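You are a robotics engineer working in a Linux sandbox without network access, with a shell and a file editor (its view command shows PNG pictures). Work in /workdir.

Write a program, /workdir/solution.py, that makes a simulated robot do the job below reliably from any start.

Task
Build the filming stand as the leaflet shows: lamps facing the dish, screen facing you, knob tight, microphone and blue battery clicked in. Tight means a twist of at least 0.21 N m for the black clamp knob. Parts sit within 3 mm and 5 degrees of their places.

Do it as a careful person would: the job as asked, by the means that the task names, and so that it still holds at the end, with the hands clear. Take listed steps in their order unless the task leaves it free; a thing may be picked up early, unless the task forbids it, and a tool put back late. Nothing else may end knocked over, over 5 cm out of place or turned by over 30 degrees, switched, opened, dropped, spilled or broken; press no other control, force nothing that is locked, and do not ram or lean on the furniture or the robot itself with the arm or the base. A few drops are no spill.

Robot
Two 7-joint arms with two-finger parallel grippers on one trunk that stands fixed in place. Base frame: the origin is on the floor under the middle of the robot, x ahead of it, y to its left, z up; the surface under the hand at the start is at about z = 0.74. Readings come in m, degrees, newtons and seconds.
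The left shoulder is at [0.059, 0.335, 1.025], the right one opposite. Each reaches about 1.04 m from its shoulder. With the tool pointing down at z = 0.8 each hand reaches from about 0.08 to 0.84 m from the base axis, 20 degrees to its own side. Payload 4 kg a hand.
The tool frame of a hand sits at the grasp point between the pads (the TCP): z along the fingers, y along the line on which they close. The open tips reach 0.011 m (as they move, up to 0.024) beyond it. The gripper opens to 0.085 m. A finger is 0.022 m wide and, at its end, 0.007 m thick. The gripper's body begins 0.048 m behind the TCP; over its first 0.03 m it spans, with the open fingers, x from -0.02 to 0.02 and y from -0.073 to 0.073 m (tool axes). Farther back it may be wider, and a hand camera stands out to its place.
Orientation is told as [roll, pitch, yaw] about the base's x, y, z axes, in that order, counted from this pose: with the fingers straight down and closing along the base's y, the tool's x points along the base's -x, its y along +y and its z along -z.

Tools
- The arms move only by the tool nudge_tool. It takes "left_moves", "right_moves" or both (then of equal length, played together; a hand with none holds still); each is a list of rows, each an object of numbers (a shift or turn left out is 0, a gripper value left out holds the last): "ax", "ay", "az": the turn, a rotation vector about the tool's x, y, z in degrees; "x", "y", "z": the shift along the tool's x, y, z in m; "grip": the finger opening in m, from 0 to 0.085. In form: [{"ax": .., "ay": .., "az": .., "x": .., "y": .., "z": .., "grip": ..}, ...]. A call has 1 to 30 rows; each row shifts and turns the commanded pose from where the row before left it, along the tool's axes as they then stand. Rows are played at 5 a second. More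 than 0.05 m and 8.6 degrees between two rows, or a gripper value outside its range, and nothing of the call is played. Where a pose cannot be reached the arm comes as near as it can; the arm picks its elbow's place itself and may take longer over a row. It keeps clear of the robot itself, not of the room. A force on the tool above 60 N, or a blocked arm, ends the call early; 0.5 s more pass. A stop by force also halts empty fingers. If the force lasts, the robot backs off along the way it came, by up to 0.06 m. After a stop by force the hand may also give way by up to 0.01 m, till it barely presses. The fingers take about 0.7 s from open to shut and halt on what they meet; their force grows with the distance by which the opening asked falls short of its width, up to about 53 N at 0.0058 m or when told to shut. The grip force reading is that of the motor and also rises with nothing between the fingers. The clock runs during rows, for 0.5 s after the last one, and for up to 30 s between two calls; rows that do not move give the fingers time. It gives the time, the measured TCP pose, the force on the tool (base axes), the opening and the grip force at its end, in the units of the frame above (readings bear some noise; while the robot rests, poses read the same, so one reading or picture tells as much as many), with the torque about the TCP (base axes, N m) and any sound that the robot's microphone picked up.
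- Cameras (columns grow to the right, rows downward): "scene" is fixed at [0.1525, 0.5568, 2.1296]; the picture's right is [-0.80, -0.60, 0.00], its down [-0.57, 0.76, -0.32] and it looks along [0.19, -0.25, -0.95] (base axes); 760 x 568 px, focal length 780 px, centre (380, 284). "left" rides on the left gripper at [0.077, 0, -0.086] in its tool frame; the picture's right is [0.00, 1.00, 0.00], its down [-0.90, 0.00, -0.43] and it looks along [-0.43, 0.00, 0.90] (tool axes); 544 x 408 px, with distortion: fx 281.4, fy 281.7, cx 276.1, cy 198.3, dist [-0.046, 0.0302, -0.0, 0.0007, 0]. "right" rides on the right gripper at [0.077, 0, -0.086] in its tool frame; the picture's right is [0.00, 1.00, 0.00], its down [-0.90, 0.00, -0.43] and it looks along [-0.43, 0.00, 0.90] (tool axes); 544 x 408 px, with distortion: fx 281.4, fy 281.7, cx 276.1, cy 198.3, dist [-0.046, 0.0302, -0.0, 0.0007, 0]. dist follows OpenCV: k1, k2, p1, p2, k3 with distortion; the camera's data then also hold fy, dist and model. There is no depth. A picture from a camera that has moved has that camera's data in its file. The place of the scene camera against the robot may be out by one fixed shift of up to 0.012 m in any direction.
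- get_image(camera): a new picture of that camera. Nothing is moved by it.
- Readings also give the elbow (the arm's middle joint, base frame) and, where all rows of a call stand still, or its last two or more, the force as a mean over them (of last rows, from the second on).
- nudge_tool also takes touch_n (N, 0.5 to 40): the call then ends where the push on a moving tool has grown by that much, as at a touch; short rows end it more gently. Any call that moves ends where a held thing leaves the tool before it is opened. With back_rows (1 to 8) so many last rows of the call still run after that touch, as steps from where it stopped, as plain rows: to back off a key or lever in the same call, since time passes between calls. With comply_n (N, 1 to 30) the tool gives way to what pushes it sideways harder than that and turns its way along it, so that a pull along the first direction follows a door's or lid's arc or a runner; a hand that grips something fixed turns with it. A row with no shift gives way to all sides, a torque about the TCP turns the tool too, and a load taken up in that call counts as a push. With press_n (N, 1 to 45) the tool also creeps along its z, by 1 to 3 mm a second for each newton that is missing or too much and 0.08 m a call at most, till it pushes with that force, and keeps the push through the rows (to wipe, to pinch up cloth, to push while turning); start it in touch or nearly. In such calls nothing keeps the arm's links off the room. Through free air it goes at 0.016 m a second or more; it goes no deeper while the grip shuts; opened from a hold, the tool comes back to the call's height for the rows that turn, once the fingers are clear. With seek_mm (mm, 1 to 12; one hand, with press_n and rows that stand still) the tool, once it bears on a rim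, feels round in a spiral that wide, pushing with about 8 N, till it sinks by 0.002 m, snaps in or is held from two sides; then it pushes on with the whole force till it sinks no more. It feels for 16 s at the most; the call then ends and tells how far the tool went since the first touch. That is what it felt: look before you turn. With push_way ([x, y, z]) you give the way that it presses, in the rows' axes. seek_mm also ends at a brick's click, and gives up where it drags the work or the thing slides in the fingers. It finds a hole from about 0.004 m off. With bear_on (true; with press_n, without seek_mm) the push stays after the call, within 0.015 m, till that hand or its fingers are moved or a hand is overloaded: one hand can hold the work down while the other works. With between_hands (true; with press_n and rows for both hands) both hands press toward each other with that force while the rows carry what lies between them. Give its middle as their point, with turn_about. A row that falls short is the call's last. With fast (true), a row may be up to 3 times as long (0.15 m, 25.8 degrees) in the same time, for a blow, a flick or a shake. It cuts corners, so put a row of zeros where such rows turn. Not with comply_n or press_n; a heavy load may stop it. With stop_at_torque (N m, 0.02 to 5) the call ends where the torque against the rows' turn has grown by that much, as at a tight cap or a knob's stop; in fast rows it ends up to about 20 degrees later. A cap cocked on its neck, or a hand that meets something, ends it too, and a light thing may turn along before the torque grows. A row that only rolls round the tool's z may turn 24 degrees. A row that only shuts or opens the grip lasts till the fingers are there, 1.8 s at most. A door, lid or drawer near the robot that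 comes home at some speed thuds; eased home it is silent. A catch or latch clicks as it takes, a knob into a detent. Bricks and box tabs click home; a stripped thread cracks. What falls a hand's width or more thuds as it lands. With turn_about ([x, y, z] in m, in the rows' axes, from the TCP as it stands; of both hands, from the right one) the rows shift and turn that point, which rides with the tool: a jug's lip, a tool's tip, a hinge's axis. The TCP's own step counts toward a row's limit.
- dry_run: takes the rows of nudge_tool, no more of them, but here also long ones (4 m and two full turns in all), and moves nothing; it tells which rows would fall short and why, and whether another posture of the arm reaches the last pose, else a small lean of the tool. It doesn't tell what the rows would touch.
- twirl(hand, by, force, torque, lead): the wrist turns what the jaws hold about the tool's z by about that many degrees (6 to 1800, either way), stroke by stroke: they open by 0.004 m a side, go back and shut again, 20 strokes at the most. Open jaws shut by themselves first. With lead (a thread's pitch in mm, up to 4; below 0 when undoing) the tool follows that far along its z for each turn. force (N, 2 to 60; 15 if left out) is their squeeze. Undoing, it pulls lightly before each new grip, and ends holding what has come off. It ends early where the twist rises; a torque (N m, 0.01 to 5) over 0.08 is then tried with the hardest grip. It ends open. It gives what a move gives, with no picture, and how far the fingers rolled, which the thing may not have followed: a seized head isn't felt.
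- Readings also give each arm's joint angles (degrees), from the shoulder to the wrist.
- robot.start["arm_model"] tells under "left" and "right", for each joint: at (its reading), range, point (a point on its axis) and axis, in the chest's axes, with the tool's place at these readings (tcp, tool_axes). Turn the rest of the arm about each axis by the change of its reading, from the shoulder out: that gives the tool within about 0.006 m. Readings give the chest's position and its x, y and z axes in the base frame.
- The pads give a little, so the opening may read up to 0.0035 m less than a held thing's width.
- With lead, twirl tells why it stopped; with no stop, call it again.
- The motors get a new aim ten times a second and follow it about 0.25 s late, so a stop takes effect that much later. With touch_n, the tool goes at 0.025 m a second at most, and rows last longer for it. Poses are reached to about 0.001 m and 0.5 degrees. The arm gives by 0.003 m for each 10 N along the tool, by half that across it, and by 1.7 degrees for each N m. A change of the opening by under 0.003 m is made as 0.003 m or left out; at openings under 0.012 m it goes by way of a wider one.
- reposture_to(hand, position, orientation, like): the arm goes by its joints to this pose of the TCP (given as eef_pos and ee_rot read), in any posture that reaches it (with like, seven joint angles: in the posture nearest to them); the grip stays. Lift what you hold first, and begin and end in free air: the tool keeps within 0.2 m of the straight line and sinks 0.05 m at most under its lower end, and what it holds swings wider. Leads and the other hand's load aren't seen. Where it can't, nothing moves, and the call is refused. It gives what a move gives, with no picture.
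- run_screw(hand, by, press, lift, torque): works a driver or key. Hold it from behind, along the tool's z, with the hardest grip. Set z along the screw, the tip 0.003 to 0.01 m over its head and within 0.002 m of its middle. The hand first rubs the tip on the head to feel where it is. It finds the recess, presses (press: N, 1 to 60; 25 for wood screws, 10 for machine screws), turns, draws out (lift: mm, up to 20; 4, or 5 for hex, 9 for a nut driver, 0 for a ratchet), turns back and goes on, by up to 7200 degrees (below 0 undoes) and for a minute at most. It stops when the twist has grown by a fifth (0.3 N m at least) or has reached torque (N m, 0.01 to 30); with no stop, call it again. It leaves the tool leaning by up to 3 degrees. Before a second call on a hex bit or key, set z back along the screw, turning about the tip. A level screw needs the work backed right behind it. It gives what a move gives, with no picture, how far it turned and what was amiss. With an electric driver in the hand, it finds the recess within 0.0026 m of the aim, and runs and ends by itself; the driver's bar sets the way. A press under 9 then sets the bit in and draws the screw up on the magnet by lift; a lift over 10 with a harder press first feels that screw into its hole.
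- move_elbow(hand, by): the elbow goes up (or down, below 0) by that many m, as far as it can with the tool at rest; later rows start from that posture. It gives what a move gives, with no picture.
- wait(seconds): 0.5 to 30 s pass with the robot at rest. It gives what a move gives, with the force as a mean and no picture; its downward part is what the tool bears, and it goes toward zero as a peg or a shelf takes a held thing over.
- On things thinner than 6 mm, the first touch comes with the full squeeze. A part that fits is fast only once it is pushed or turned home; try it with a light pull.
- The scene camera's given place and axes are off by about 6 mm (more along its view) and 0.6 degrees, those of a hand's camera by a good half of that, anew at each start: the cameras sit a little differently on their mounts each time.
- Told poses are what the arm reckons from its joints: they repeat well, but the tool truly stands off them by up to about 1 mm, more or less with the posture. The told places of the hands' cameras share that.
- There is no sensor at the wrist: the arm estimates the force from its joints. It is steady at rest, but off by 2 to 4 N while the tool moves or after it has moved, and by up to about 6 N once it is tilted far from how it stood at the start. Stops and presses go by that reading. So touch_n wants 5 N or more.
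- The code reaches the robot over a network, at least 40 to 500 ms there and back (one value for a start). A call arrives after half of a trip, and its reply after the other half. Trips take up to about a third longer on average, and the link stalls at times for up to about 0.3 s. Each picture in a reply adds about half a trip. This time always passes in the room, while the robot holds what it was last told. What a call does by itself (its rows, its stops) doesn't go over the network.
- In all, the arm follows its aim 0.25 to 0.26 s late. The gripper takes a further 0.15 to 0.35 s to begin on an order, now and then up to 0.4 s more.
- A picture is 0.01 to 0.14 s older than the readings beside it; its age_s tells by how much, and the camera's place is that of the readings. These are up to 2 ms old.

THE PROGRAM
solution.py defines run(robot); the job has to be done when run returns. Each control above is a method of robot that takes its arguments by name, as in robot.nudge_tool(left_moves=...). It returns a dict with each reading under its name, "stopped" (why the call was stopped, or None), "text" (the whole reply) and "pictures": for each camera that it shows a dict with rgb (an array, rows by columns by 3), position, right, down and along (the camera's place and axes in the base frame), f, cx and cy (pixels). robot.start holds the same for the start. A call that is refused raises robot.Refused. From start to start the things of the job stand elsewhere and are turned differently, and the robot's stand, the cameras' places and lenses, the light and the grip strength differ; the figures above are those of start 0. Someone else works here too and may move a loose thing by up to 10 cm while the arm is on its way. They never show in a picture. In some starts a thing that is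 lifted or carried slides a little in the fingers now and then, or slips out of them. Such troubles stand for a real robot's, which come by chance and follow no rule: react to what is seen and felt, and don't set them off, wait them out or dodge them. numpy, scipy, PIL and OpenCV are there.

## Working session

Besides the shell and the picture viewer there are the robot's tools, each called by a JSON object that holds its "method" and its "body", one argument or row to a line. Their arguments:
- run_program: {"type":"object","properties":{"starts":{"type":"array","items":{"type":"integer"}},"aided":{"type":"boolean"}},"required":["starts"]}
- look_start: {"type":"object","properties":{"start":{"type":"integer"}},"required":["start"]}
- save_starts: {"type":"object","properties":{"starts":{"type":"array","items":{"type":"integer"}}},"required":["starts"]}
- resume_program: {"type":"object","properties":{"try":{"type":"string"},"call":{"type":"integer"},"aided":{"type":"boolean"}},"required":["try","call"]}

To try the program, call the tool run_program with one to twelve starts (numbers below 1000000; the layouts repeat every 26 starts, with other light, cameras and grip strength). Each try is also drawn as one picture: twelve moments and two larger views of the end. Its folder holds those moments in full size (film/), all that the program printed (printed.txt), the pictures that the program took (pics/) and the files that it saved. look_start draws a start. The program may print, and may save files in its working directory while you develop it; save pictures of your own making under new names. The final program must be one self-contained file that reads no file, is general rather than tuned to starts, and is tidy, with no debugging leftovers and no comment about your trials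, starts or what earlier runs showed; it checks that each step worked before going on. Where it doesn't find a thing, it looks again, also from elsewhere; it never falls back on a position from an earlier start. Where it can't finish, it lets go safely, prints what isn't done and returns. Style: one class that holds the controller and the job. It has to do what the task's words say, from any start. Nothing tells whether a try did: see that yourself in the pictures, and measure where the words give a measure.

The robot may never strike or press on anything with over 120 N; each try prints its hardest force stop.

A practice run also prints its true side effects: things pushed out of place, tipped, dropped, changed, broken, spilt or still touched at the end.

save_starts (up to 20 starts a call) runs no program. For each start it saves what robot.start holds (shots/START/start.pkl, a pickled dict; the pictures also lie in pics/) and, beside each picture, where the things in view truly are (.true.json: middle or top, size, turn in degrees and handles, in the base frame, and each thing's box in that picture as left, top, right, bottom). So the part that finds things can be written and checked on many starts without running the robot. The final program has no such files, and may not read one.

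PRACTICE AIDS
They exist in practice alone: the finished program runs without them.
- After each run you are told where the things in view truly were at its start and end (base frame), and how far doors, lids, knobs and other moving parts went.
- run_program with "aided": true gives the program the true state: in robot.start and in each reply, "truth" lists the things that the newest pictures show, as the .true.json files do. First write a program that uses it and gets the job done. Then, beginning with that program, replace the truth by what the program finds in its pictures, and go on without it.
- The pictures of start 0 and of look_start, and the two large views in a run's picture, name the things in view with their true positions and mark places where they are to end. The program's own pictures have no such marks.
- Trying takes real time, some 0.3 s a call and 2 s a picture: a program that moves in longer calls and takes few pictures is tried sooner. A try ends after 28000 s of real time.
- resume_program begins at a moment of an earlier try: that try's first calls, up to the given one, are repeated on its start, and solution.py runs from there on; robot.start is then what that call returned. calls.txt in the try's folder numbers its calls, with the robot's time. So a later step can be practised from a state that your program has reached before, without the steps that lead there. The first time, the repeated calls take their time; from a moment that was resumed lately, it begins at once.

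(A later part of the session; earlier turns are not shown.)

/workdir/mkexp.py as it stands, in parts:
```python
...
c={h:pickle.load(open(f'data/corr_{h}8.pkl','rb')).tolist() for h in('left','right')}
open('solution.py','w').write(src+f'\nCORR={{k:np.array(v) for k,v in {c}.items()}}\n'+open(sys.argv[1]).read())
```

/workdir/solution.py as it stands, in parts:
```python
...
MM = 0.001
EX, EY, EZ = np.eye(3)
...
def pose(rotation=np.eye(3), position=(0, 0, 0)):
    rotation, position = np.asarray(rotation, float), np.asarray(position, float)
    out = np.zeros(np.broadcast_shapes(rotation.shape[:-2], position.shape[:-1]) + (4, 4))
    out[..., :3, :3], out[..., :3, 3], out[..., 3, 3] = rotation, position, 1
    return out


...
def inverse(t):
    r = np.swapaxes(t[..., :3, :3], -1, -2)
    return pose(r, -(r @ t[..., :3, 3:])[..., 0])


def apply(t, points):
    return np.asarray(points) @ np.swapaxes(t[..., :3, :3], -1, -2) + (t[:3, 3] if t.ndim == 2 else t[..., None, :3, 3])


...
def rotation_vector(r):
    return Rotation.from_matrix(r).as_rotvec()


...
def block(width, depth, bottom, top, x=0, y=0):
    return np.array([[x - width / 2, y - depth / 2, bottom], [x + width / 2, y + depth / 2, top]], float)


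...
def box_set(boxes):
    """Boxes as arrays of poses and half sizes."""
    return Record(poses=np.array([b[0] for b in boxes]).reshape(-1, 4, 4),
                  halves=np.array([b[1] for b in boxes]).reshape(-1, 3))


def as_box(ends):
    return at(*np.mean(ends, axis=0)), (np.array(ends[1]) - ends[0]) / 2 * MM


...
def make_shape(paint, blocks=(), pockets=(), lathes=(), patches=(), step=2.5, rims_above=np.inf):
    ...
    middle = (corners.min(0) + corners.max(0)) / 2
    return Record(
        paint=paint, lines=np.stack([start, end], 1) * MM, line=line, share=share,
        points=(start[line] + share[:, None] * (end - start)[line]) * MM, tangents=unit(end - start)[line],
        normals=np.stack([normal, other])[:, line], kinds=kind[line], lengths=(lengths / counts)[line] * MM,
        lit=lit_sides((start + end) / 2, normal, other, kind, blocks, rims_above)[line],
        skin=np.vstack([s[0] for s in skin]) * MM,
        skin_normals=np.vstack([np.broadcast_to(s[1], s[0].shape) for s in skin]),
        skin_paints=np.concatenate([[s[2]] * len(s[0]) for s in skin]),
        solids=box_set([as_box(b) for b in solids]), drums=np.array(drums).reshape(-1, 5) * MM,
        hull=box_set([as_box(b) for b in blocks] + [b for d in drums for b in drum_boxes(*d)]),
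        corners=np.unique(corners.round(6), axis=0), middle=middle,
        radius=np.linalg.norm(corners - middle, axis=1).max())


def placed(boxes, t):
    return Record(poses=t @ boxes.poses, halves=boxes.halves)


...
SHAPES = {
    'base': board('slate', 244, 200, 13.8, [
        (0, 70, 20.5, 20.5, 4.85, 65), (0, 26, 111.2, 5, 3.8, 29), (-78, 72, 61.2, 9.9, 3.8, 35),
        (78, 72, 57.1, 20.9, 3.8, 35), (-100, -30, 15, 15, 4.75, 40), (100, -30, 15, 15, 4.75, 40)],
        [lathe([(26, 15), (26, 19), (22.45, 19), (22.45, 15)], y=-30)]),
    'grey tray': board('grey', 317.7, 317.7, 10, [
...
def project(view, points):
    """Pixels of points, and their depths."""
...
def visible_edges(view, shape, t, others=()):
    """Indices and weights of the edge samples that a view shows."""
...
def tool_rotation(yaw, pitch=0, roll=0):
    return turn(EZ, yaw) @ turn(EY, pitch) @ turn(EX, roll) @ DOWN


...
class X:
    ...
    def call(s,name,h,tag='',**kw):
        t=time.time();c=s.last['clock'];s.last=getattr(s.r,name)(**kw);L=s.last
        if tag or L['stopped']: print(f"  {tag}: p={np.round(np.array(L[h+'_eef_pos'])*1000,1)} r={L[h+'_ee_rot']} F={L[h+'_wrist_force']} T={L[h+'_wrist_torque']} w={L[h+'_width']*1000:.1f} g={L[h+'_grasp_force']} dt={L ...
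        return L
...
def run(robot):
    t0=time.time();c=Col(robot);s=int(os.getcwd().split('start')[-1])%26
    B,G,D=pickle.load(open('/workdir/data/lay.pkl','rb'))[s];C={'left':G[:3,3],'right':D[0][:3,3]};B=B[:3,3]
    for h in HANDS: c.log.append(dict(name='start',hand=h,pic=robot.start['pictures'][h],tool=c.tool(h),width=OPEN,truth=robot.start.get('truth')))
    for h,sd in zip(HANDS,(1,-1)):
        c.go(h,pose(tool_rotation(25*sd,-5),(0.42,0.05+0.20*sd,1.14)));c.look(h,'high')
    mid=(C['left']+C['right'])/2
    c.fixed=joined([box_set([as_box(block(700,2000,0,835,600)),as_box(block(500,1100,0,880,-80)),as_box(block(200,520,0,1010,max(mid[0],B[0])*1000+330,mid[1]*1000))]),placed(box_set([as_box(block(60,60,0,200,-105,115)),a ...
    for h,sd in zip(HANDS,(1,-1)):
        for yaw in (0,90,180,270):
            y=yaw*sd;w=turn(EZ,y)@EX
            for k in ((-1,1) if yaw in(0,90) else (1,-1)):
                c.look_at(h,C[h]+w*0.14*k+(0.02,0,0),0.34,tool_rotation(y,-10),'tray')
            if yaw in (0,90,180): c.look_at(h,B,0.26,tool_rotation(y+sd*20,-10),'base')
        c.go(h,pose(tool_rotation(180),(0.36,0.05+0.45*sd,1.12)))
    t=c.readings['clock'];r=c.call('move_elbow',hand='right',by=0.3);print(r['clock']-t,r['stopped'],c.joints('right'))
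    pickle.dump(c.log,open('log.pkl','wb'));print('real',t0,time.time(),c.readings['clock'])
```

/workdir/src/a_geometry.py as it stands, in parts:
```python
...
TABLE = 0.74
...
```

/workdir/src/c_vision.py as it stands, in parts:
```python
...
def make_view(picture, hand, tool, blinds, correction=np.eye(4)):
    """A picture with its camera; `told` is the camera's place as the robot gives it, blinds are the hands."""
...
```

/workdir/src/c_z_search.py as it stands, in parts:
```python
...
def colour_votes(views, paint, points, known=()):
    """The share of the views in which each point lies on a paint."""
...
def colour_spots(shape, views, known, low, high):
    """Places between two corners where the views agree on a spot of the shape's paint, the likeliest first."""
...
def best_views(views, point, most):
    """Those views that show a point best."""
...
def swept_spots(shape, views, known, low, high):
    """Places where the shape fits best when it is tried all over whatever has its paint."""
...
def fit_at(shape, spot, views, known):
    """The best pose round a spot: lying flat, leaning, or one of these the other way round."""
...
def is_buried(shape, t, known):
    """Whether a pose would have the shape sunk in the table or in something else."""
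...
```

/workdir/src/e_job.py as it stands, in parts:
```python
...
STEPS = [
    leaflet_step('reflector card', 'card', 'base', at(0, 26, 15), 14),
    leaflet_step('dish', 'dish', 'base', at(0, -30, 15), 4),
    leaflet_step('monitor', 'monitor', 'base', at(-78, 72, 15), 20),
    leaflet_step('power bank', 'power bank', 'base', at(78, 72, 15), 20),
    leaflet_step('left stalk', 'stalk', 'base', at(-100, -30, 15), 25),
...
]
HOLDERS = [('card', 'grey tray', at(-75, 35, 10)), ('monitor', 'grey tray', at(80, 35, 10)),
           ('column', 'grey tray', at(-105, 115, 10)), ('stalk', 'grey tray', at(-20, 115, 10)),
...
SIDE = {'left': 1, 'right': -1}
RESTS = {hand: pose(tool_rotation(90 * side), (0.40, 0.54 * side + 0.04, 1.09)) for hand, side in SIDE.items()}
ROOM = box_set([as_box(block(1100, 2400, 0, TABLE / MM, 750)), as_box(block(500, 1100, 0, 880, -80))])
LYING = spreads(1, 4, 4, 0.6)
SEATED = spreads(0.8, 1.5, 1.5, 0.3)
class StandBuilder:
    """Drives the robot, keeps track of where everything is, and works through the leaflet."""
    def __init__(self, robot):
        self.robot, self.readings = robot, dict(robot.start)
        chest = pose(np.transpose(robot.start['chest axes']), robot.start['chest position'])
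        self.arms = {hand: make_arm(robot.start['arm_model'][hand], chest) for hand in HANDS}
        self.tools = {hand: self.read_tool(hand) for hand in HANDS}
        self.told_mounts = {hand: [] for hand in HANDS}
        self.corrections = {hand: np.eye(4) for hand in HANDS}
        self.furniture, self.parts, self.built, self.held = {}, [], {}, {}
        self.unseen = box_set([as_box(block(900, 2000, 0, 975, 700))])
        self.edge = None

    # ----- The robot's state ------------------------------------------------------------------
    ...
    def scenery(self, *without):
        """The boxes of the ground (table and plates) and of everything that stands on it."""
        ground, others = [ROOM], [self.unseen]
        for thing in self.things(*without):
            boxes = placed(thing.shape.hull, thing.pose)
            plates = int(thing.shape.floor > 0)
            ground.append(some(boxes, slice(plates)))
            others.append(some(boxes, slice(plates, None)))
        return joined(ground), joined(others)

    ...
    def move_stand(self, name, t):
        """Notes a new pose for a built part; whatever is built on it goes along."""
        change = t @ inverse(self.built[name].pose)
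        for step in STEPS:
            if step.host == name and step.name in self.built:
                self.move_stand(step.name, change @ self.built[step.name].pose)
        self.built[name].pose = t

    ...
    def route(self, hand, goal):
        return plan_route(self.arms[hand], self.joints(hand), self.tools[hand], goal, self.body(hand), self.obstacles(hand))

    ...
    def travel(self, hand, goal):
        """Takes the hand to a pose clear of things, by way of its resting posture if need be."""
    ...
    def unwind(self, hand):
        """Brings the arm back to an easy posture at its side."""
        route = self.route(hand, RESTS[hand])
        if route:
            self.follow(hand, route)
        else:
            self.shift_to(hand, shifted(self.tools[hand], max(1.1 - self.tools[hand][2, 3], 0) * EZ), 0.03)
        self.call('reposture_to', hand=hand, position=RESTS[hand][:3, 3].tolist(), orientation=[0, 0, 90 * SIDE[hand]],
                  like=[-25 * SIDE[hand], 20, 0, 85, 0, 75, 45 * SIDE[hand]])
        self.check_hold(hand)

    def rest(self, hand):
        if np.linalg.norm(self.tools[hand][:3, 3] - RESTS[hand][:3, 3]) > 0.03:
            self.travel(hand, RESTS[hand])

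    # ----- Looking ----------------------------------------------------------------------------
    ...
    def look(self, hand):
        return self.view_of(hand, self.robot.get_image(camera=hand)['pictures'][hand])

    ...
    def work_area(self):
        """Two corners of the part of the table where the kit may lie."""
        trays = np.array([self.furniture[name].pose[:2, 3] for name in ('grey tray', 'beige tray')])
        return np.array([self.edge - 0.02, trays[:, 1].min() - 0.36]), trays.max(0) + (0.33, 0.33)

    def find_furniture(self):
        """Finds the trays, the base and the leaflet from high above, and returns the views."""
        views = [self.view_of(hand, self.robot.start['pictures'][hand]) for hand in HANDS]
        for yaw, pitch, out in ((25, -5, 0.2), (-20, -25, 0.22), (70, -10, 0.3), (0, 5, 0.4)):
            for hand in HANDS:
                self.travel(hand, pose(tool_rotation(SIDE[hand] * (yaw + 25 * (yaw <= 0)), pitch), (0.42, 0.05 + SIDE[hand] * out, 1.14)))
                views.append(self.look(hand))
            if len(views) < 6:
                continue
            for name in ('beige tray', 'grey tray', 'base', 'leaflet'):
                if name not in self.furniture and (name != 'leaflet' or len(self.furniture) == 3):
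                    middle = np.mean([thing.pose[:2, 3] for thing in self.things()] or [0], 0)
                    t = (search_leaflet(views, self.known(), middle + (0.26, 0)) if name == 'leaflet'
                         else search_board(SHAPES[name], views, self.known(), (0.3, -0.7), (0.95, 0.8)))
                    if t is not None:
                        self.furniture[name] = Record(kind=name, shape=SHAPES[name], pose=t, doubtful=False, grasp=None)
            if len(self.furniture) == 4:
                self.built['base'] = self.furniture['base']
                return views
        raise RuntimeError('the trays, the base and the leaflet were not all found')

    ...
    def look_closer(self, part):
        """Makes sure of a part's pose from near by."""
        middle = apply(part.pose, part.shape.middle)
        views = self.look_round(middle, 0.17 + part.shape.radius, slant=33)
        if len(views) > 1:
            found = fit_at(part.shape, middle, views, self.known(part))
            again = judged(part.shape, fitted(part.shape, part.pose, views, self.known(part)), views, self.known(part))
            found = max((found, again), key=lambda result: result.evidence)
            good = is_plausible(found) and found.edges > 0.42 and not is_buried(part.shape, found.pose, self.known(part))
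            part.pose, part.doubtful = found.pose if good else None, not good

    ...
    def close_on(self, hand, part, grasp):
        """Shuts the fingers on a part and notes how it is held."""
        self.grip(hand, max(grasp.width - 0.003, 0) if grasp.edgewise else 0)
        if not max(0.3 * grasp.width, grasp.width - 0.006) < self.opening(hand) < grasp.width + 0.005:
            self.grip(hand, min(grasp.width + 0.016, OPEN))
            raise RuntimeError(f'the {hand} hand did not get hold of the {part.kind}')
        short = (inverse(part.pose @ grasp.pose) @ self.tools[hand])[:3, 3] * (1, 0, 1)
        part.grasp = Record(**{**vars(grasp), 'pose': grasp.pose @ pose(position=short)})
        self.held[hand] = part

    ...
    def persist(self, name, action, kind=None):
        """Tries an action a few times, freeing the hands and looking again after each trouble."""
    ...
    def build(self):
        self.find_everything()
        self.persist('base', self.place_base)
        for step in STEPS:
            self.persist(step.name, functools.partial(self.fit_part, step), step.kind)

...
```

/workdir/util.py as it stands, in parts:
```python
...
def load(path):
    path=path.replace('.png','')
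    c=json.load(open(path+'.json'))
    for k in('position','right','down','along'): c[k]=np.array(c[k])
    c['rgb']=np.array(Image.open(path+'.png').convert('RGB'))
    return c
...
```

```bash
cd /workdir && cat > harness.py <<'E'


# ===== development harness (never part of the final file) =====
import os, pickle, time, traceback, io, json
np.set_printoptions(precision=2, suppress=True, linewidth=200)
_LOG = open('log.txt', 'w', buffering=1); _DEPTH = [0]; _B = [None]; _T0 = time.time(); _print = print; _TROUBLES = []
os.makedirs('ov', exist_ok=True)
def _log(*a): _print(' ' * _DEPTH[0] + ' '.join(str(x) for x in a), file=_LOG)
def print(*a):
    _log('!!', *a); _TROUBLES.append(' '.join(map(str, a)))
def _show(t): return 'None' if t is None else f"{np.round(t[:3,3]*1000,1)}{np.round(Rotation.from_matrix(t[:3,:3]).as_euler('xyz',degrees=True),1)}"
def _diff(a, b):
    d = inverse(a) @ b; return f"{np.round(d[:3,3]*1000,1)}{np.round(np.degrees(rotation_vector(d[:3,:3])),1)}"
def _kind(shape): return next((k for k, v in SHAPES.items() if v is shape), '?')
class _Pickler(pickle.Pickler):
    def persistent_id(self, o): return _kind(o) if isinstance(o, Record) and hasattr(o, 'skin_paints') else None
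class _Unpickler(pickle.Unpickler):
    def persistent_load(self, k): return SHAPES[k]
class _Logged:
    def __init__(s, robot, n): s.r, s.start, s.Refused, s.n, s.truth, s.clock = robot, robot.start, robot.Refused, n, None, 0
    def __getattr__(s, name):
        def call(**k):
            s.n += 1
            try: R = getattr(s.r, name)(**k)
            except s.r.Refused as e:
                _log(f'#{s.n} {name} REFUSED', e); raise
            if name == 'get_image':
                s.truth = R.get('truth'); return R
            h = k.get('hand') or ('left' if 'left_moves' in k else 'right'); rows = k.get(h + '_moves', [])
            opts = {a: (np.round(b, 2).tolist() if isinstance(b, list) else b) for a, b in k.items() if not a.endswith('_moves') and a != 'hand' and b is not False}
            extra = '|'.join(l for l in R['text'].split('\n') if not l.startswith(('left_', 'right_', 'chest', 'clock', 'stopped', 'stops so', 'left joints', 'right joints')))
            s.clock = R['clock']
            _log(f"#{s.n} t={R['clock']:.0f} {name[:5]} {h[0]} n={len(rows)} {opts or ''} p={np.round(np.array(R[h+'_eef_pos'])*1000,1)} r={np.round(R[h+'_ee_rot'])} F={np.array(R[h+'_wrist_force'])} w={R[h+'_width']*1000:.1f} g={R[h+'_grasp_force']:.0f} q={np.round(R[h+'_joint angles']).astype(int)}",
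                 ('STOP ' + R['stopped'][:150]) if R['stopped'] else '', extra[:200])
            return R
        return call
def _brief(x):
    if isinstance(x, Record):
        if hasattr(x, 'name'): return x.name
        if hasattr(x, 'kind'): return x.kind + '@' + _show(x.pose)
        if hasattr(x, 'second'): return f'plan(cost={x.cost:.1f} {x.hand} {_brief(x.grasp)} second={_brief(x.second)})'
        if hasattr(x, 'edgewise'): return f'grasp({_show(x.pose)} w={x.width*1000:.0f} c={x.cost:.1f})'
        if hasattr(x, 'evidence'): return f"found({_show(x.pose)} due={x.due:.0f} e={x.edges:.2f} c={x.colours:.2f} lead={getattr(x,'lead',9):.2f})"
        return '.'
    if isinstance(x, np.ndarray): return _show(x) if x.shape == (4, 4) else str(x.round(3)) if x.size < 8 else f'[{len(x)}]'
    if isinstance(x, (list, tuple)): return '(' + ' '.join(map(_brief, x)) + ')' if len(x) < 4 else f'[{len(x)}]'
    return f'{x:.4f}' if isinstance(x, float) else str(x)[:30]
def _traced(name):
    f = getattr(StandBuilder, name)
    def g(self, *a, **k):
        _log(f'> {name}', *map(_brief, a)); _DEPTH[0] += 1; t = time.process_time()
        try: out = f(self, *a, **k)
        finally: _DEPTH[0] -= 1
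        if out is not None or time.process_time() - t > 3: _log(f'< {name} cpu={time.process_time()-t:.1f}', _brief(out))
        return out
    setattr(StandBuilder, name, g)
for _n in ('find_everything find_furniture find_in look_closer find_again find_base_again plan_transfer plan_passing take pass_over put_down set_aside '
           'free_hand place_base plan_base insert press_in tighten push_home see_seated unwind inspect').split():
    if hasattr(StandBuilder, _n): _traced(_n)
def _tile(view, shape, t, others, size=300):
    px = project(view, apply(t, shape.corners))[0].clip(0, view.size); c = (px.min(0) + px.max(0)) / 2
    r = min(max((px.max(0) - px.min(0)).max() / 2 * 1.3, 40), 272); z = size / (2 * r); off = c - r
    img = cv2.warpAffine(view.image, np.array([[z, 0, (-off[0] + 0.5) * z - 0.5], [0, z, (-off[1] + 0.5) * z - 0.5]]), (size, size), flags=cv2.INTER_CUBIC).clip(0, 255).astype(np.uint8)
    idx, w = visible_edges(view, shape, t, others); P = apply(t, shape.points[idx]); T = shape.tangents[idx] @ t[:3, :3].T * shape.lengths[idx][:, None] * 0.2
    for p, q in zip(*[(project(view, P + s * T)[0] - off + 0.5) * z - 0.5 for s in (-1, 1)]): cv2.line(img, tuple((p * 16).astype(int)), tuple((q * 16).astype(int)), (0, 255, 0), 1, cv2.LINE_AA, 4)
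    return np.ascontiguousarray(img[::-1, ::-1])
_COUNT = [0]
def _note(tag, shape, t0, found, views, known, **more):
    _COUNT[0] += 1; n = _B[0].robot.n; name = f'ov/{n:04d}_{_COUNT[0]:03d}_{tag}_{_kind(shape).replace(" ","")}'
    _log(f'~ {name[3:]} d={_diff(t0, found.pose)} due={found.due:.0f} e={found.edges:.2f} c={found.colours:.2f}')
    img = np.hstack([_tile(v, shape, found.pose, known) for v in views[:3]]); cv2.putText(img, name[3:], (2, 12), 0, 0.42, (255, 255, 0)); cv2.imwrite(name + '.jpg', img[..., ::-1], [1, 92])
    with open(name + '.pkl', 'wb') as f: _Pickler(f).dump(dict(shape=shape, t=t0, pose=found.pose, views=[v.call for v in views], known=known, **more))
_refitted = refitted
def refitted(shape, t, views, known, *a, **k):
    found = _refitted(shape, t, views, known, *a, **k)
    import sys; _note(sys._getframe(1).f_code.co_name, shape, t, found, views, known, args=a, kw=k); return found
_view_of = StandBuilder.view_of
def _view_of2(self, hand, picture):
    v = _view_of(self, hand, picture); v.call = f'{self.robot.n:04d}_{hand}'
    with open(f'ov/v{v.call}.pkl', 'wb') as f: pickle.dump(dict(picture=picture, hand=hand, tool=v.tool, blinds=v.blinds, correction=self.corrections[hand], truth=self.robot.truth), f)
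    return v
StandBuilder.view_of = _view_of2
_persist = StandBuilder.persist
def _persist2(self, name, *a, **k):
    state = {k: v for k, v in vars(self).items() if k != 'robot'}; state['readings'] = {k: v for k, v in self.readings.items() if k != 'pictures'}
    with open(f'ck_{name.replace(" ", "_")}.pkl', 'wb') as f: _Pickler(f).dump((self.robot.n, state))
    _log(f'===== {name} after call {self.robot.n} t={self.robot.clock:.0f} real={time.time()-_T0:.0f}')
    if name == _STOP: raise KeyboardInterrupt
    out = _persist(self, name, *a, **k)
    return out
StandBuilder.persist = _persist2
def run(robot):
    b = _B[0] = StandBuilder(_Logged(robot, 0) if not _RESUME else _Logged(Record(**{**{k: getattr(robot, k) for k in dir(robot) if not k.startswith('_')}, 'start': pickle.load(open('/workdir/shots/0/start.pkl', 'rb'))}), 0))
    if _RESUME:
        b.robot.n, state = _Unpickler(open(_RESUME, 'rb')).load(); vars(b).update(state); b.find_everything = lambda: None
    try: b.run()
    except KeyboardInterrupt: pass
    except Exception: _log(traceback.format_exc()); _TROUBLES.append(traceback.format_exc()[-600:])
    with open('ck_end.pkl', 'wb') as f: _Pickler(f).dump((b.robot.n, {k: v for k, v in vars(b).items() if k not in ('robot', 'readings')}))
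    _print('\n'.join(t[:600 if 'Traceback' in t or 'File' in t else 110] for t in _TROUBLES[:5] + _TROUBLES[5:][-2:]))
    _print(f'troubles={len(_TROUBLES)} calls={b.robot.n} t={b.robot.clock:.0f} real={time.time()-_T0:.0f} cpu={time.process_time():.0f}')
E
cat > build.py <<'E'
"""python build.py [final] [resume=ck.pkl] [stop=name]"""
import glob,sys,re
text=''.join(open(f).read() for f in sorted(glob.glob('/workdir/src/*.py')))
o=dict(a.split('=') for a in sys.argv[1:] if '=' in a)
if 'final' not in sys.argv:
    r=o.get('resume'); r=r and '/workdir/'+r
    text+=f"\n\n_RESUME={r!r}\n_STOP={o.get('stop')!r}\n"+open('/workdir/harness.py').read()
    if r:
        name=r.split('ck_')[-1][:-4].replace('_',' ')
        print([l for l in open(r.rsplit('/',1)[0]+'/log.txt') if l.startswith('===== '+name+' after')])
open('/workdir/solution.py','w').write(text);compile(text,'solution.py','exec');print(len(text.split('\n')),'lines')
E
python - <<'E'
import re
p='/workdir/src/e_job.py';s=open(p).read()
s=s.replace("""RESTS = {hand: pose(tool_rotation(90 * side), (0.40, 0.54 * side + 0.04, 1.09)) for hand, side in SIDE.items()}
ROOM = box_set([as_box(block(1100, 2400, 0, TABLE / MM, 750)), as_box(block(500, 1100, 0, 880, -80))])
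""","""EASY_POSTURES = {'left': [-38, 15, 0, 81, 0, 84, 126], 'right': [-22, 9, 0, 88, 0, 83, 118]}
ROOM = box_set([as_box(block(1100, 2400, 0, TABLE / MM, 750)), as_box(block(500, 1100, 0, 880, -80))])
WALL = box_set([as_box(block(2000, 200, 0, 2000, 500, -900))])  # counted from the middle of the work
""")
s=s.replace("""        self.edge = None
""","""        self.edge, self.middle = None, 0.1
""")
s=s.replace("""        ground, others = [ROOM], [self.unseen]""","""        ground, others = [ROOM], [self.unseen, placed(WALL, pose(position=self.middle * EY))]""")
s=s.replace("""        route = self.route(hand, RESTS[hand])
""","""        route = self.route(hand, self.rest_pose(hand))
""")
s=s.replace("""position=RESTS[hand][:3, 3].tolist(), orientation=[0, 0, 90 * SIDE[hand]],
                  like=[-25 * SIDE[hand], 20, 0, 85, 0, 75, 45 * SIDE[hand]])""","""position=self.rest_pose(hand)[:3, 3].tolist(),
                  orientation=[0, 0, 90 * SIDE[hand]], like=EASY_POSTURES[hand])""")
s=s.replace("""    def rest(self, hand):
        if np.linalg.norm(self.tools[hand][:3, 3] - RESTS[hand][:3, 3]) > 0.03:
            self.travel(hand, RESTS[hand])
""","""    def rest_pose(self, hand):
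        return pose(tool_rotation(90 * SIDE[hand]), (0.41, self.middle + 0.53 * SIDE[hand], 1.07))

    def rest(self, hand):
        if np.linalg.norm(self.tools[hand][:3, 3] - self.rest_pose(hand)[:3, 3]) > 0.03:
            self.travel(hand, self.rest_pose(hand))
""")
s=s.replace("""                self.built['base'] = self.furniture['base']
""","""                self.built['base'] = self.furniture['base']
                self.middle = np.mean([self.furniture[name].pose[1, 3] for name in TRAYS])
""")
s=s.replace("HOLDERS = [","TRAYS = ('grey tray', 'beige tray')\nHOLDERS = [")
s=s.replace("for name in ('grey tray', 'beige tray')","for name in TRAYS")
s=s.replace("""        for step in STEPS:
            self.persist(step.name, functools.partial(self.fit_part, step), step.kind)""","""        for step in STEPS:
            if step.name not in self.built:
                self.persist(step.name, functools.partial(self.fit_part, step), step.kind)""")
open(p,'w').write(s)
E
grep -n RESTS src/*.py; python build.py stop=monitor
```

```text
2421 lines
```

```bash
cd /workdir && python build.py stop=base
```

```text
2421 lines
```

{"method": "run_program", "body": {
  "starts": [26,29]
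}}

```text
start 26: the program ran to its end; ended at 129 s after 61 calls; force stops 0; side effects: none; picture: runs/013_start26/film.png
truly, at the start (base frame, m): camera stand base middle [0.539, 0.179, 0.772], turned -85.0 degrees; small tasting dish middle [0.326, 0.38, 0.763], turned 42.0 degrees; white reflector card middle [0.518, 0.565, 0.79], turned -90.0 degrees; blue monitor middle [0.518, 0.41, 0.807], turned -90.0 degrees; white power bank middle [0.468, 0.447, 0.792], turned -9.0 degrees; square column middle [0.598, 0.595, 0.843], turned -90.0 degrees; red boom middle [0.45, 0.584, 0.766], turned -11.0 degrees; small black camera middle [0.302, -0.002, 0.766], turned -9.0 degrees; orange windshield middle [0.494, -0.279, 0.768], turned -95.0 degrees; lamp stalk middle [0.598, 0.51, 0.795], turned -90.0 degrees; grey lamp head middle [0.561, -0.084, 0.775], turned -90.0 degrees; yellow lamp battery middle [0.567, -0.165, 0.77], turned -153.0 degrees; lamp diffuser middle [0.603, -0.034, 0.781], turned -91.0 degrees; lamp stalk middle [0.598, 0.45, 0.795], turned -90.0 degrees; grey lamp head middle [0.419, -0.046, 0.775], turned -97.0 degrees; yellow lamp battery middle [0.455, -0.187, 0.77], turned -116.0 degrees
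truly, at the end (base frame, m): camera stand base middle [0.539, 0.179, 0.772], turned -85.0 degrees; small tasting dish middle [0.326, 0.38, 0.763], turned 42.0 degrees; white reflector card middle [0.518, 0.565, 0.79], turned -90.0 degrees; blue monitor middle [0.518, 0.41, 0.807], turned -90.0 degrees; white power bank middle [0.468, 0.447, 0.792], turned -9.0 degrees; square column middle [0.598, 0.595, 0.843], turned -90.0 degrees; red boom middle [0.45, 0.584, 0.766], turned -11.0 degrees; small black camera middle [0.302, -0.002, 0.766], turned -9.0 degrees; orange windshield middle [0.494, -0.279, 0.768], turned -95.0 degrees; grey lamp head middle [0.561, -0.084, 0.775], turned -90.0 degrees; yellow lamp battery middle [0.567, -0.165, 0.77], turned -153.0 degrees; lamp diffuser middle [0.603, -0.034, 0.781], turned -91.0 degrees; lamp stalk middle [0.598, 0.45, 0.795], turned -90.0 degrees; grey lamp head middle [0.419, -0.046, 0.775], turned -97.0 degrees; yellow lamp battery middle [0.455, -0.187, 0.77], turned -116.0 degrees; lamp diffuser middle [0.601, -0.124, 0.781], turned -91.0 degrees

troubles=0 calls=61 t=129 real=130 cpu=43

start 29: the program ran to its end; ended at 87 s after 56 calls; force stops 0; side effects: none; picture: runs/013_start29/film.png
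truly, at the start (base frame, m): camera stand base middle [0.668, 0.08, 0.772], turned -90.0 degrees; small tasting dish middle [0.487, 0.265, 0.763], turned -64.0 degrees; white reflector card middle [0.668, 0.465, 0.79], turned -90.0 degrees; blue monitor middle [0.668, 0.31, 0.807], turned -90.0 degrees; white power bank middle [0.802, 0.561, 0.782], turned -31.0 degrees; square column middle [0.748, 0.495, 0.843], turned -90.0 degrees; red boom middle [0.582, 0.437, 0.766], turned -14.0 degrees; small black camera middle [0.615, -0.449, 0.76], turned 156.0 degrees; orange windshield middle [0.564, -0.455, 0.759], turned -169.0 degrees; lamp stalk middle [0.748, 0.41, 0.795], turned -90.0 degrees; grey lamp head middle [0.552, -0.104, 0.775], turned -128.0 degrees; yellow lamp battery middle [0.783, -0.408, 0.76], turned -58.0 degrees; lamp diffuser middle [0.734, -0.134, 0.781], turned -86.0 degrees; lamp stalk middle [0.748, 0.35, 0.795], turned -90.0 degrees; grey lamp head middle [0.449, -0.292, 0.77], turned -118.0 degrees; yellow lamp battery middle [0.487, -0.185, 0.77], turned -149.0 degrees
truly, at the end (base frame, m): camera stand base middle [0.668, 0.08, 0.772], turned -90.0 degrees; small tasting dish middle [0.487, 0.265, 0.763], turned -64.0 degrees; white reflector card middle [0.668, 0.465, 0.79], turned -90.0 degrees; blue monitor middle [0.668, 0.31, 0.807], turned -90.0 degrees; white power bank middle [0.802, 0.561, 0.782], turned -31.0 degrees; square column middle [0.748, 0.495, 0.843], turned -90.0 degrees; red boom middle [0.582, 0.437, 0.766], turned -14.0 degrees; small black camera middle [0.615, -0.449, 0.76], turned 156.0 degrees; orange windshield middle [0.564, -0.455, 0.759], turned -169.0 degrees; lamp stalk middle [0.748, 0.41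, 0.795], turned -90.0 degrees; grey lamp head middle [0.552, -0.104, 0.775], turned -128.0 degrees; yellow lamp battery middle [0.783, -0.408, 0.76], turned -58.0 degrees; lamp diffuser middle [0.734, -0.134, 0.781], turned -86.0 degrees; lamp stalk middle [0.748, 0.35, 0.795], turned -90.0 degrees; grey lamp head middle [0.449, -0.292, 0.77], turned -118.0 degrees; yellow lamp battery middle [0.487, -0.185, 0.77], turned -149.0 degrees

troubles=0 calls=56 t=87 real=100 cpu=36
```

```bash
cd /workdir && grep -v '^ *#' runs/013_start29/log.txt | cut -c1-200 | head -70; grep '#' runs/013_start29/log.txt | sed -n '1,4p;$p' | cut -c1-220
```

```text
> find_everything
 > find_furniture
 < find_furniture cpu=3.1 [6]
 > unwind left
 > find_in boom@None [28] [ 0.41 -0.6 ] [0.96 0.72]
 < find_in cpu=2.0 found([581.7 436.4 750. ][ -0.4  -0.6 -14.4] due=6753 e=0.70 c=0.83 lead=0.56)
 > find_in dish@None [28] [ 0.41 -0.6 ] [0.96 0.72]
 < find_in cpu=1.3 found([486.9 265.1 750.1][ 0.1 -0.  15.7] due=2360 e=0.74 c=0.80 lead=0.68)
 > find_in windshield@None [28] [ 0.41 -0.6 ] [0.96 0.72]
 < find_in cpu=1.1 found([ 568.1 -445.   773.5][-146.3    8.8  150.2] due=1326 e=0.78 c=0.86 lead=0.61)
 > find_in yellow battery@None [28] [ 0.41 -0.6 ] [0.96 0.72]
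 < find_in cpu=1.1 found([ 783.6 -408.2  739.9][ -0.5   0.9 122.6] due=895 e=0.78 c=0.94 lead=0.45)
 > find_in yellow battery@None [28] [ 0.41 -0.6 ] [0.96 0.72]
 < find_in cpu=0.9 found([ 486.8 -185.3  749.7][-0.4 -0.2 30.8] due=927 e=0.73 c=0.85 lead=0.52)
 > find_in blue battery@None [28] [ 0.41 -0.6 ] [0.96 0.72]
 < find_in cpu=0.9 found([ 502.2 -263.9  754.9][ 89.    1.6 105.8] due=1007 e=0.79 c=0.76 lead=0.64)
 > find_in head@None [28] [ 0.41 -0.6 ] [0.96 0.72]
 < find_in cpu=2.6 found([ 454.2 -291.3  745.7][  10.5    6.3 -117.6] due=3078 e=0.71 c=0.92 lead=0.50)
 > find_in head@None [28] [ 0.41 -0.6 ] [0.96 0.72]
 < find_in cpu=3.6 found([ 552.6 -104.   749.7][   0.3    0.2 -128.1] due=3836 e=0.70 c=0.85 lead=0.53)
 > find_in camera@None [28] [ 0.41 -0.6 ] [0.96 0.72]
 < find_in cpu=1.3 found([ 625.7 -426.6  760.2][ 90.4  -0.5 -24.5] due=1936 e=0.55 c=0.88 lead=0.26)
 > find_in microphone@None [28] [ 0.41 -0.6 ] [0.96 0.72]
 < find_in cpu=1.3 found([ 728.  -246.1  759.1][-94.5 -86.8  64.5] due=1017 e=0.76 c=0.88 lead=0.50)
 > find_in knob@None [28] [ 0.41 -0.6 ] [0.96 0.72]
 < find_in cpu=1.2 found([482.4 394.7 750.3][ -1.   -3.1 -21.7] due=771 e=0.76 c=0.63 lead=0.26)
 > find_in power bank@None [28] [ 0.41 -0.6 ] [0.96 0.72]
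 < find_in cpu=6.7 None
< find_everything cpu=35.1 None
===== base after call 56 t=87 real=100
  #1 t=2 nudge l n=4 {'fast': True} p=[ 419.6  249.8 1139.9] r=[-0. -5. 25.] F=[-1.5  0.9 -1.4] w=85.3 g=0 q=[-42  15 -74  83  18  90 125]  
  #3 t=4 nudge r n=5 {'fast': True} p=[ 419.2 -150.1 1140. ] r=[  0.  -5. -25.] F=[1.2 0.4 0.3] w=85.3 g=0 q=[ -6  14 -48  78  15  90 115]  
  #5 t=10 nudge l n=23 {'fast': True} p=[ 419.9  269.9 1140.9] r=[  0. -25.   6.] F=[ 0.  -0.7  0.1] w=85.3 g=0 q=[ -97  -44  -46  102  -49   90 -139]  
  #7 t=12 nudge r n=4 {'fast': True} p=[ 420.3 -170.6 1140.7] r=[ -0. -25.  -5.] F=[ 1.4  0.5 -1. ] w=85.3 g=0 q=[-16  -4 -48  97  13  66 140]  
 #55 t=87 nudge r n=7 {'fast': True} p=[ 652.8 -356.8  995.4] r=[ 0.  5. 90.] F=[-0.4  0.9  0. ] w=85.3 g=0 q=[ 17  45  42  56 -24  86 -74]  
```

```bash
cd /workdir && grep '#' runs/013_start29/log.txt | sed -E "s/\{'fast': True\}//; s/F=.*q=/q=/" | cut -c1-150; python -c "
import pickle;s=pickle.load(open('shots/0/start.pkl','rb'));print(s['arm_model']['left']['range'])"
```

```text
  #1 t=2 nudge l n=4  p=[ 419.6  249.8 1139.9] r=[-0. -5. 25.] q=[-42  15 -74  83  18  90 125]  
  #3 t=4 nudge r n=5  p=[ 419.2 -150.1 1140. ] r=[  0.  -5. -25.] q=[ -6  14 -48  78  15  90 115]  
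  #5 t=10 nudge l n=23  p=[ 419.9  269.9 1140.9] r=[  0. -25.   6.] q=[ -97  -44  -46  102  -49   90 -139]  
  #7 t=12 nudge r n=4  p=[ 420.3 -170.6 1140.7] r=[ -0. -25.  -5.] q=[-16  -4 -48  97  13  66 140]  
 #9 t=17 nudge r n=8  p=[ 410.  -455.9 1068.8] r=[ -0.  -0. -90.] q=[-35  10 -19  92   3  79 106]  
 #10 t=19 nudge l n=6  p=[538.6 390.  994.2] r=[0. 5. 0.] q=[-152  -52  -94   75  -49   99 -132]  
 #12 t=21 nudge l n=6  p=[752.2 334.6 988.4] r=[ 12. -10.  -0.] q=[-159  -64  -95   38  -62   94 -161]  
 #14 t=28 nudge l n=22  p=[673.8 131.3 940.1] r=[-12.   5.  30.] q=[-158  -50 -150   54  -36   80  154]  
 #16 t=31 nudge l n=6  p=[652.6 276.9 995.2] r=[ 0.  5. 90.] q=[-157  -52 -115   53  -50   98  113]  
 #18 t=33 nudge l n=6  p=[650.7 489.8 992. ] r=[  0. -10.  90.] q=[-169  -55 -110   52  -44   92  128]  
 #20 t=36 nudge l n=8  p=[661.2 108.3 944.2] r=[  0.   5. 105.] q=[-143  -59 -114   49  -57   94   82]  
 #22 t=38 nudge l n=7  p=[484.9 390.  994.3] r=[   0.    5. -180.] q=[-140  -45  -86   96  -49   85   58]  
 #24 t=40 nudge l n=6  p=[700.2 389.  980.1] r=[   0.   20. -180.] q=[-155  -55 -100   72  -68   79   46]  
 #26 t=43 nudge l n=7  p=[636.3  68.7 946. ] r=[   0.    5. -165.] q=[-131  -65  -95   54  -66   96   -9]  
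 #28 t=45 nudge l n=7  p=[650.9 223.3 996. ] r=[  0.   5. -90.] q=[-146  -64  -86   49  -67  108  -70]  
 #30 t=48 nudge l n=7  p=[598.7 503.2 989.2] r=[ 12.   5. -90.] q=[-160  -56  -89   79  -64   87  -27]  
  #32 t=50 nudge l n=5  p=[ 598.   503.4 1100.6] r=[ 12.   5. -90.] q=[-164  -48  -87   63  -59   99  -36]  
  #33 t=59 repos l n=0 {'position': [0.41, 0.6, 1.07], 'orientation': [0, 0, 90], 'like': [-38, 15, 0, 81, 0, 84, 126]} p=[ 410.1  603.1 1070.1] r=[ 0
 #34 t=60 nudge l n=3  p=[ 409.8  603.6 1070.3] r=[ 0. -0. 90.] q=[-40  18  -3  80   1  82 127]  
 #35 t=62 nudge r n=8  p=[ 540.5 -242.1  995.9] r=[0. 5. 0.] q=[-13  36 -42  74  22  82 153]  
 #37 t=65 nudge r n=6  p=[ 752.8 -244.1  993.3] r=[ -0. -10.  -0.] q=[ -2  55 -36  35  32  86 162]  
 #39 t=67 nudge r n=7  p=[674.2  24.7 941.6] r=[ 12.   5. -30.] q=[ 17  61 -34  33  20  82 115]  
 #41 t=69 nudge r n=6  p=[ 653.8 -129.7  994.8] r=[ -0.   5. -90.] q=[16 47 -1 46 -4 87 74]  
 #43 t=72 nudge r n=7  p=[ 653.7 -410.9  995. ] r=[  0.   5. -90.] q=[-12  44  -3  51  -3  86 100]  
 #45 t=75 nudge r n=9  p=[618.9  59.1 940.1] r=[  12.    5. -105.] q=[40 48  6 54  2 67 38]  
 #47 t=77 nudge r n=7  p=[ 485.4 -242.9  995.4] r=[ -0.   5. 180.] q=[31 17 25 98 -7 62 -4]  
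 #49 t=79 nudge r n=6  p=[ 702.1 -243.1  979.5] r=[   0.   20. -180.] q=[ 22  36  24  73 -14  54   1]  
 #51 t=82 nudge r n=7  p=[625.5  43.9 941.3] r=[-12.   5. 165.] q=[ 41  47  22  57 -24  67 -34]  
 #53 t=84 nudge r n=7  p=[654.4 -76.4 995. ] r=[-0.  5. 90.] q=[  34   56   40   30  -28  100 -104]  
 #55 t=87 nudge r n=7  p=[ 652.8 -356.8  995.4] r=[ 0.  5. 90.] q=[ 17  45  42  56 -24  86 -74]  
[[-175.0, 175.0], [-126.0, 126.0], [-175.0, 175.0], [2.0, 145.0], [-175.0, 175.0], [-117.0, 117.0], [-175.0, 175.0]]
```

```bash
cd /workdir && cat > dev.py <<'E'
import pickle,sys,time,glob,json,os
for f in sorted(glob.glob('/workdir/src/*.py')): exec(compile(open(f).read(),f,'exec'))
from PIL import Image
np.set_printoptions(precision=2,suppress=True,linewidth=150)
def show(t): return 'None' if t is None else f"{np.round(t[:3,3]*1000,1)} {np.round(Rotation.from_matrix(t[:3,:3]).as_euler('xyz',degrees=True),1)}"
def diff(a,b):
    d=inverse(a)@b; return f"{np.round(d[:3,3]*1000,1)}{np.round(np.degrees(rotation_vector(d[:3,:3])),1)}"
def brief(x): return 'None' if x is None else f"{show(x.pose)} due={x.due:.0f} e={x.edges:.2f} c={x.colours:.2f} ev={x.evidence:.0f} lead={getattr(x,'lead',9):.2f}"
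class Unp(pickle.Unpickler):
    def persistent_load(self,k): return SHAPES[k]
def load(p): return Unp(open(p,'rb')).load()
def rundir(run): return run if '/' in run else '/workdir/runs/'+run
def state(run,name='base'): return Record(**load(f'{rundir(run)}/ck_{name}.pkl')[1])
def view(run,call,corr=None):
    e=pickle.load(open(glob.glob(f'{rundir(run)}/ov/v{call}*.pkl')[0],'rb'));v=make_view(e['picture'],e['hand'],e['tool'],e['blinds'],corr[e['hand']] if corr else e['correction']);v.call=call;v.truth=e['truth'];return v
def views(run,lo=0,hi=9999,corr=None): return [view(run,os.path.basename(f)[1:-4],corr) for f in sorted(glob.glob(f'{rundir(run)}/ov/v*.pkl')) if lo<=int(os.path.basename(f)[1:5])<=hi]
def case(run,key):
    c=Record(**load(glob.glob(f'{rundir(run)}/ov/{key}*.pkl')[0]));c.views=[view(run,k) for k in c.views];return c
def draw(img,view,shape,t,others=(),col=(0,255,0),z=1,off=(0,0)):
    idx,w=visible_edges(view,shape,t,others)
    P=apply(t,shape.points[idx]);T=shape.tangents[idx]@t[:3,:3].T*shape.lengths[idx][:,None]*0.22
    a=(project(view,P-T)[0]-off+0.5)*z-0.5;b=(project(view,P+T)[0]-off+0.5)*z-0.5
    for p,q in zip(a,b): cv2.line(img,tuple((p*16).astype(int)),tuple((q*16).astype(int)),col,1,cv2.LINE_AA,4)
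def tile(view,items,size=380,zoom=1.0,full=False,bare=False,gamma=1):
    if full:
        img=view.image.clip(0,255).astype(np.uint8).copy();z=1;off=np.zeros(2)
    else:
        sh,t=items[0];px=project(view,apply(t,sh.corners))[0].clip(0,view.size);c=(px.min(0)+px.max(0))/2;r=min(max((px.max(0)-px.min(0)).max()/2*1.15/zoom,20),272);z=size/(2*r);off=c-r
        M=np.array([[z,0,(-off[0]+0.5)*z-0.5],[0,z,(-off[1]+0.5)*z-0.5]])
        img=cv2.warpAffine(view.image,M,(size,size),flags=cv2.INTER_CUBIC).clip(0,255).astype(np.uint8)
    if gamma!=1: img=(255*(img/255)**gamma).astype(np.uint8)
    for k,(sh,t) in enumerate([] if bare else items): draw(img,view,sh,t,items[:k]+items[k+1:],z=z,off=off,col=(0,255,0) if k==0 or full else (0,200,255))
    return np.ascontiguousarray(img[::-1,::-1])
def save(T,nc=4,name='/workdir/tmp/m.png'):
    T=list(T)
    while len(T)%nc:T.append(T[0]*0)
    Image.fromarray(np.vstack([np.hstack(T[i:i+nc]) for i in range(0,len(T),nc)])).save(name)
def items(st,*without): return [(t.shape,t.pose) for t in [*st.furniture.values(),*st.parts] if t.pose is not None and t.kind not in without]
NAMES={'camera stand base':'base','small tasting dish':'dish','white reflector card':'card','blue monitor':'monitor','white power bank':'power bank','square column':'column','red boom':'boom','small black camera':'camera','orange windshield':'windshield','lamp stalk':'stalk','grey lamp head':'head','yellow lamp battery':'yellow battery','lamp diffuser':'diffuser'}
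def truths(s):
    seen={}
    for f in glob.glob(f'/workdir/shots/{s%26}/pics/*.true.json'):
        for t in json.load(open(f))['things']:
            if t['name'] in NAMES: seen[(NAMES[t['name']],tuple(t['centre']))]=dict(t,kind=NAMES[t['name']])
    return list(seen.values())
E
cat > tmp/a1.py <<'E'
from dev import *
r='013_start29';st=state(r);V=views(r,corr=st.corrections);K=items(st)
sh=SHAPES['power bank'];spot=np.array([0.802,0.561,0.77]);near=best_views(V,spot,8);print(len(near),show(st.furniture['leaflet'].pose))
f=fit_at(sh,spot,near,K);print(brief(f),is_buried(sh,f.pose,K))
print([s.round(3) for s in itertools.islice(colour_spots(sh,V,K,[.41,-.6,.747],[.96,.72,.797]),4)])
save([tile(v,[(sh,f.pose)]+K,250,0.6) for v in near],4)
E
python tmp/a1.py
```

```text
8 [912.4   6.  741. ] [-30.    0.  -86.8]
[803.4 561.8 739. ] [ -0.7   0.2 148.8] due=1284 e=0.58 c=0.78 ev=340 lead=0.72 False
[array([0.75, 0.64, 0.79]), array([0.7 , 0.62, 0.79]), array([0.5 , 0.61, 0.75]), array([0.66, 0.61, 0.79])]
```

View /workdir/tmp/m.png

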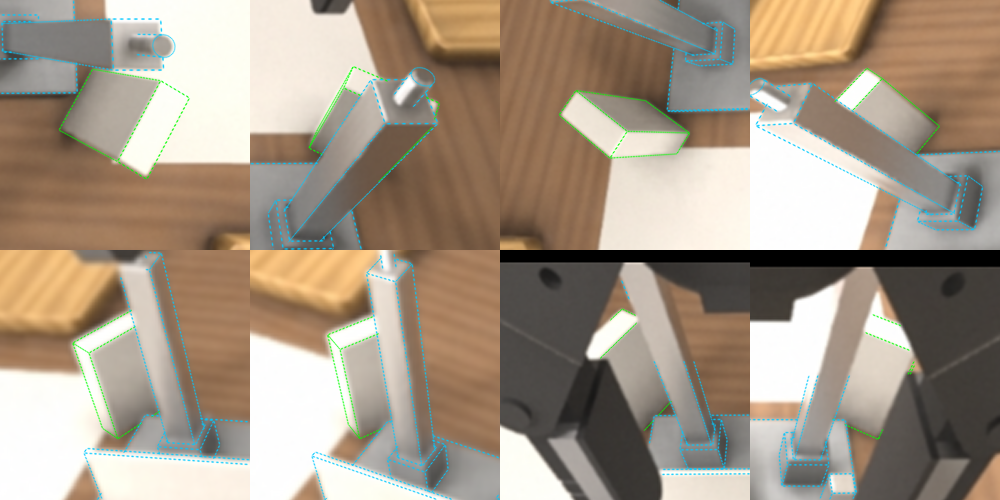

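```bash
cd /workdir && cat > tmp/a1.py <<'E'
from dev import *
r='013_start29';st=state(r);V=views(r,corr=st.corrections);K=items(st)
sh=SHAPES['power bank'];t=time.time()
S=list(itertools.islice(swept_spots(sh,V,K,[.41,-.6,.747],[.96,.72,.797]),14));print(time.time()-t)
for s in S: print(s.round(3),brief(fit_at(sh,s,best_views(V,s,8),K)))
print(colour_votes(V,'white',np.array([[.803,.562,z] for z in(.75,.76,.78,.8)]),[k for k in K if not k[0].floor]))
E
python tmp/a1.py
```

```text
1.0566954612731934
[0.5  0.34 0.77] [502.4 378.1 745.4] [ 90.2 -13.6  -0.1] due=1259 e=0.38 c=0.90 ev=153 lead=0.94
[0.81 0.59 0.76] [803.4 561.8 739. ] [ -0.7   0.1 148.8] due=1215 e=0.57 c=0.81 ev=327 lead=0.90
[0.41 0.55 0.76] [399.4 597.4 747.1] [89.4  0.8  0.1] due=1784 e=0.30 c=0.94 ev=92 lead=0.80
[0.64 0.4  0.77] [635.1 436.5 747.8] [ 90.8 -16.5   7.7] due=751 e=0.11 c=0.76 ev=-80 lead=1.00
[0.41 0.64 0.76] [400.4 694.2 751. ] [103.3  -6.3  -5.8] due=1291 e=0.25 c=0.94 ev=4 lead=0.15
[0.66 0.26 0.77] [576.7 260.7 749.8] [ 90.1 -19.9  89.9] due=2057 e=0.31 c=0.94 ev=120 lead=1.00
[0.41 0.6  0.76] [400.1 596.1 749.2] [90.9  2.2 -0.2] due=1623 e=0.30 c=0.91 ev=74 lead=0.85
[0.64 0.36 0.77] [641.6 409.4 753.5] [107.9  -9.1  -2.1] due=578 e=0.10 c=0.83 ev=-69 lead=1.00
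[0.51 0.27 0.77] [532.1 260.6 745.6] [ 88.1 -12.4  91.2] due=1853 e=0.28 c=0.98 ev=68 lead=1.00
[0.71 0.53 0.77] [665.8 520.5 743.6] [90.4  8.4 90.3] due=742 e=0.47 c=0.75 ev=129 lead=0.43
[0.58 0.26 0.77] [531.4 261.1 745.2] [ 89.  -13.7  89.7] due=1954 e=0.33 c=0.97 ev=164 lead=0.01
[0.48 0.6  0.76] [450.3 608.1 748.7] [ 90.3 -35.2  90.1] due=1851 e=0.29 c=0.97 ev=83 lead=1.00
[0.52 0.44 0.77] [502.2 420.1 742.2] [ 88.4   9.  179.7] due=1564 e=0.28 c=0.99 ev=46 lead=1.00
[0.42 0.35 0.76] [399.4 398.6 747.6] [91.1 -2.3 -0.4] due=1813 e=0.26 c=0.89 ev=15 lead=1.00
[0.36 0.48 0.44 0.57]
```

```bash
cd /workdir && for s in 26 27 29 35; do tail -3 runs/012_start$s/printed.txt | cut -c1-200; done
```

```text
right 8 66.8 None [ 1.  0. -1.] 0.4 [30. -2. 42. 94.  2. 87. 12.] [ 3. -1.  2.  1.  0. -0. -1.]
1.1000000000000085 None [30.4 -2.2 42.4 94.4  1.5 87.4 12.1]
real 1798927921.4205146 1798927973.1892078 67.9
right 8 70.9 None [ 0.  0. -0.] 0.2 [18. -2. 31. 94.  1. 87. 13.] [ 2. -0.  2.  0.  0. -0. -0.]
1.0999999999999943 None [18.5 -1.8 31.1 94.5  0.8 87.1 12.6]
real 1798927921.391117 1798927976.0461457 72.0
right 8 59.2 None [-1.  0.  2.] 0.3 [10. -2. 23. 95.  1. 87. 12.] [32. -2. 30.  0.  2.  1. -2.]
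0.8999999999999986 None [10.4 -1.8 22.9 94.9  0.9 86.6 12.5]
real 1798927920.5001445 1798927967.9262114 60.1
right 8 61.8 None [0. 0. 0.] 0.3 [10. -2. 23. 94.  0. 87. 13.] [51. -5. 44.  1.  6.  0. -7.]
0.8000000000000043 None [ 9.8 -1.5 22.9 94.3  0.3 87.  13.1]
real 1798927920.7328374 1798927970.3584352 62.6
```

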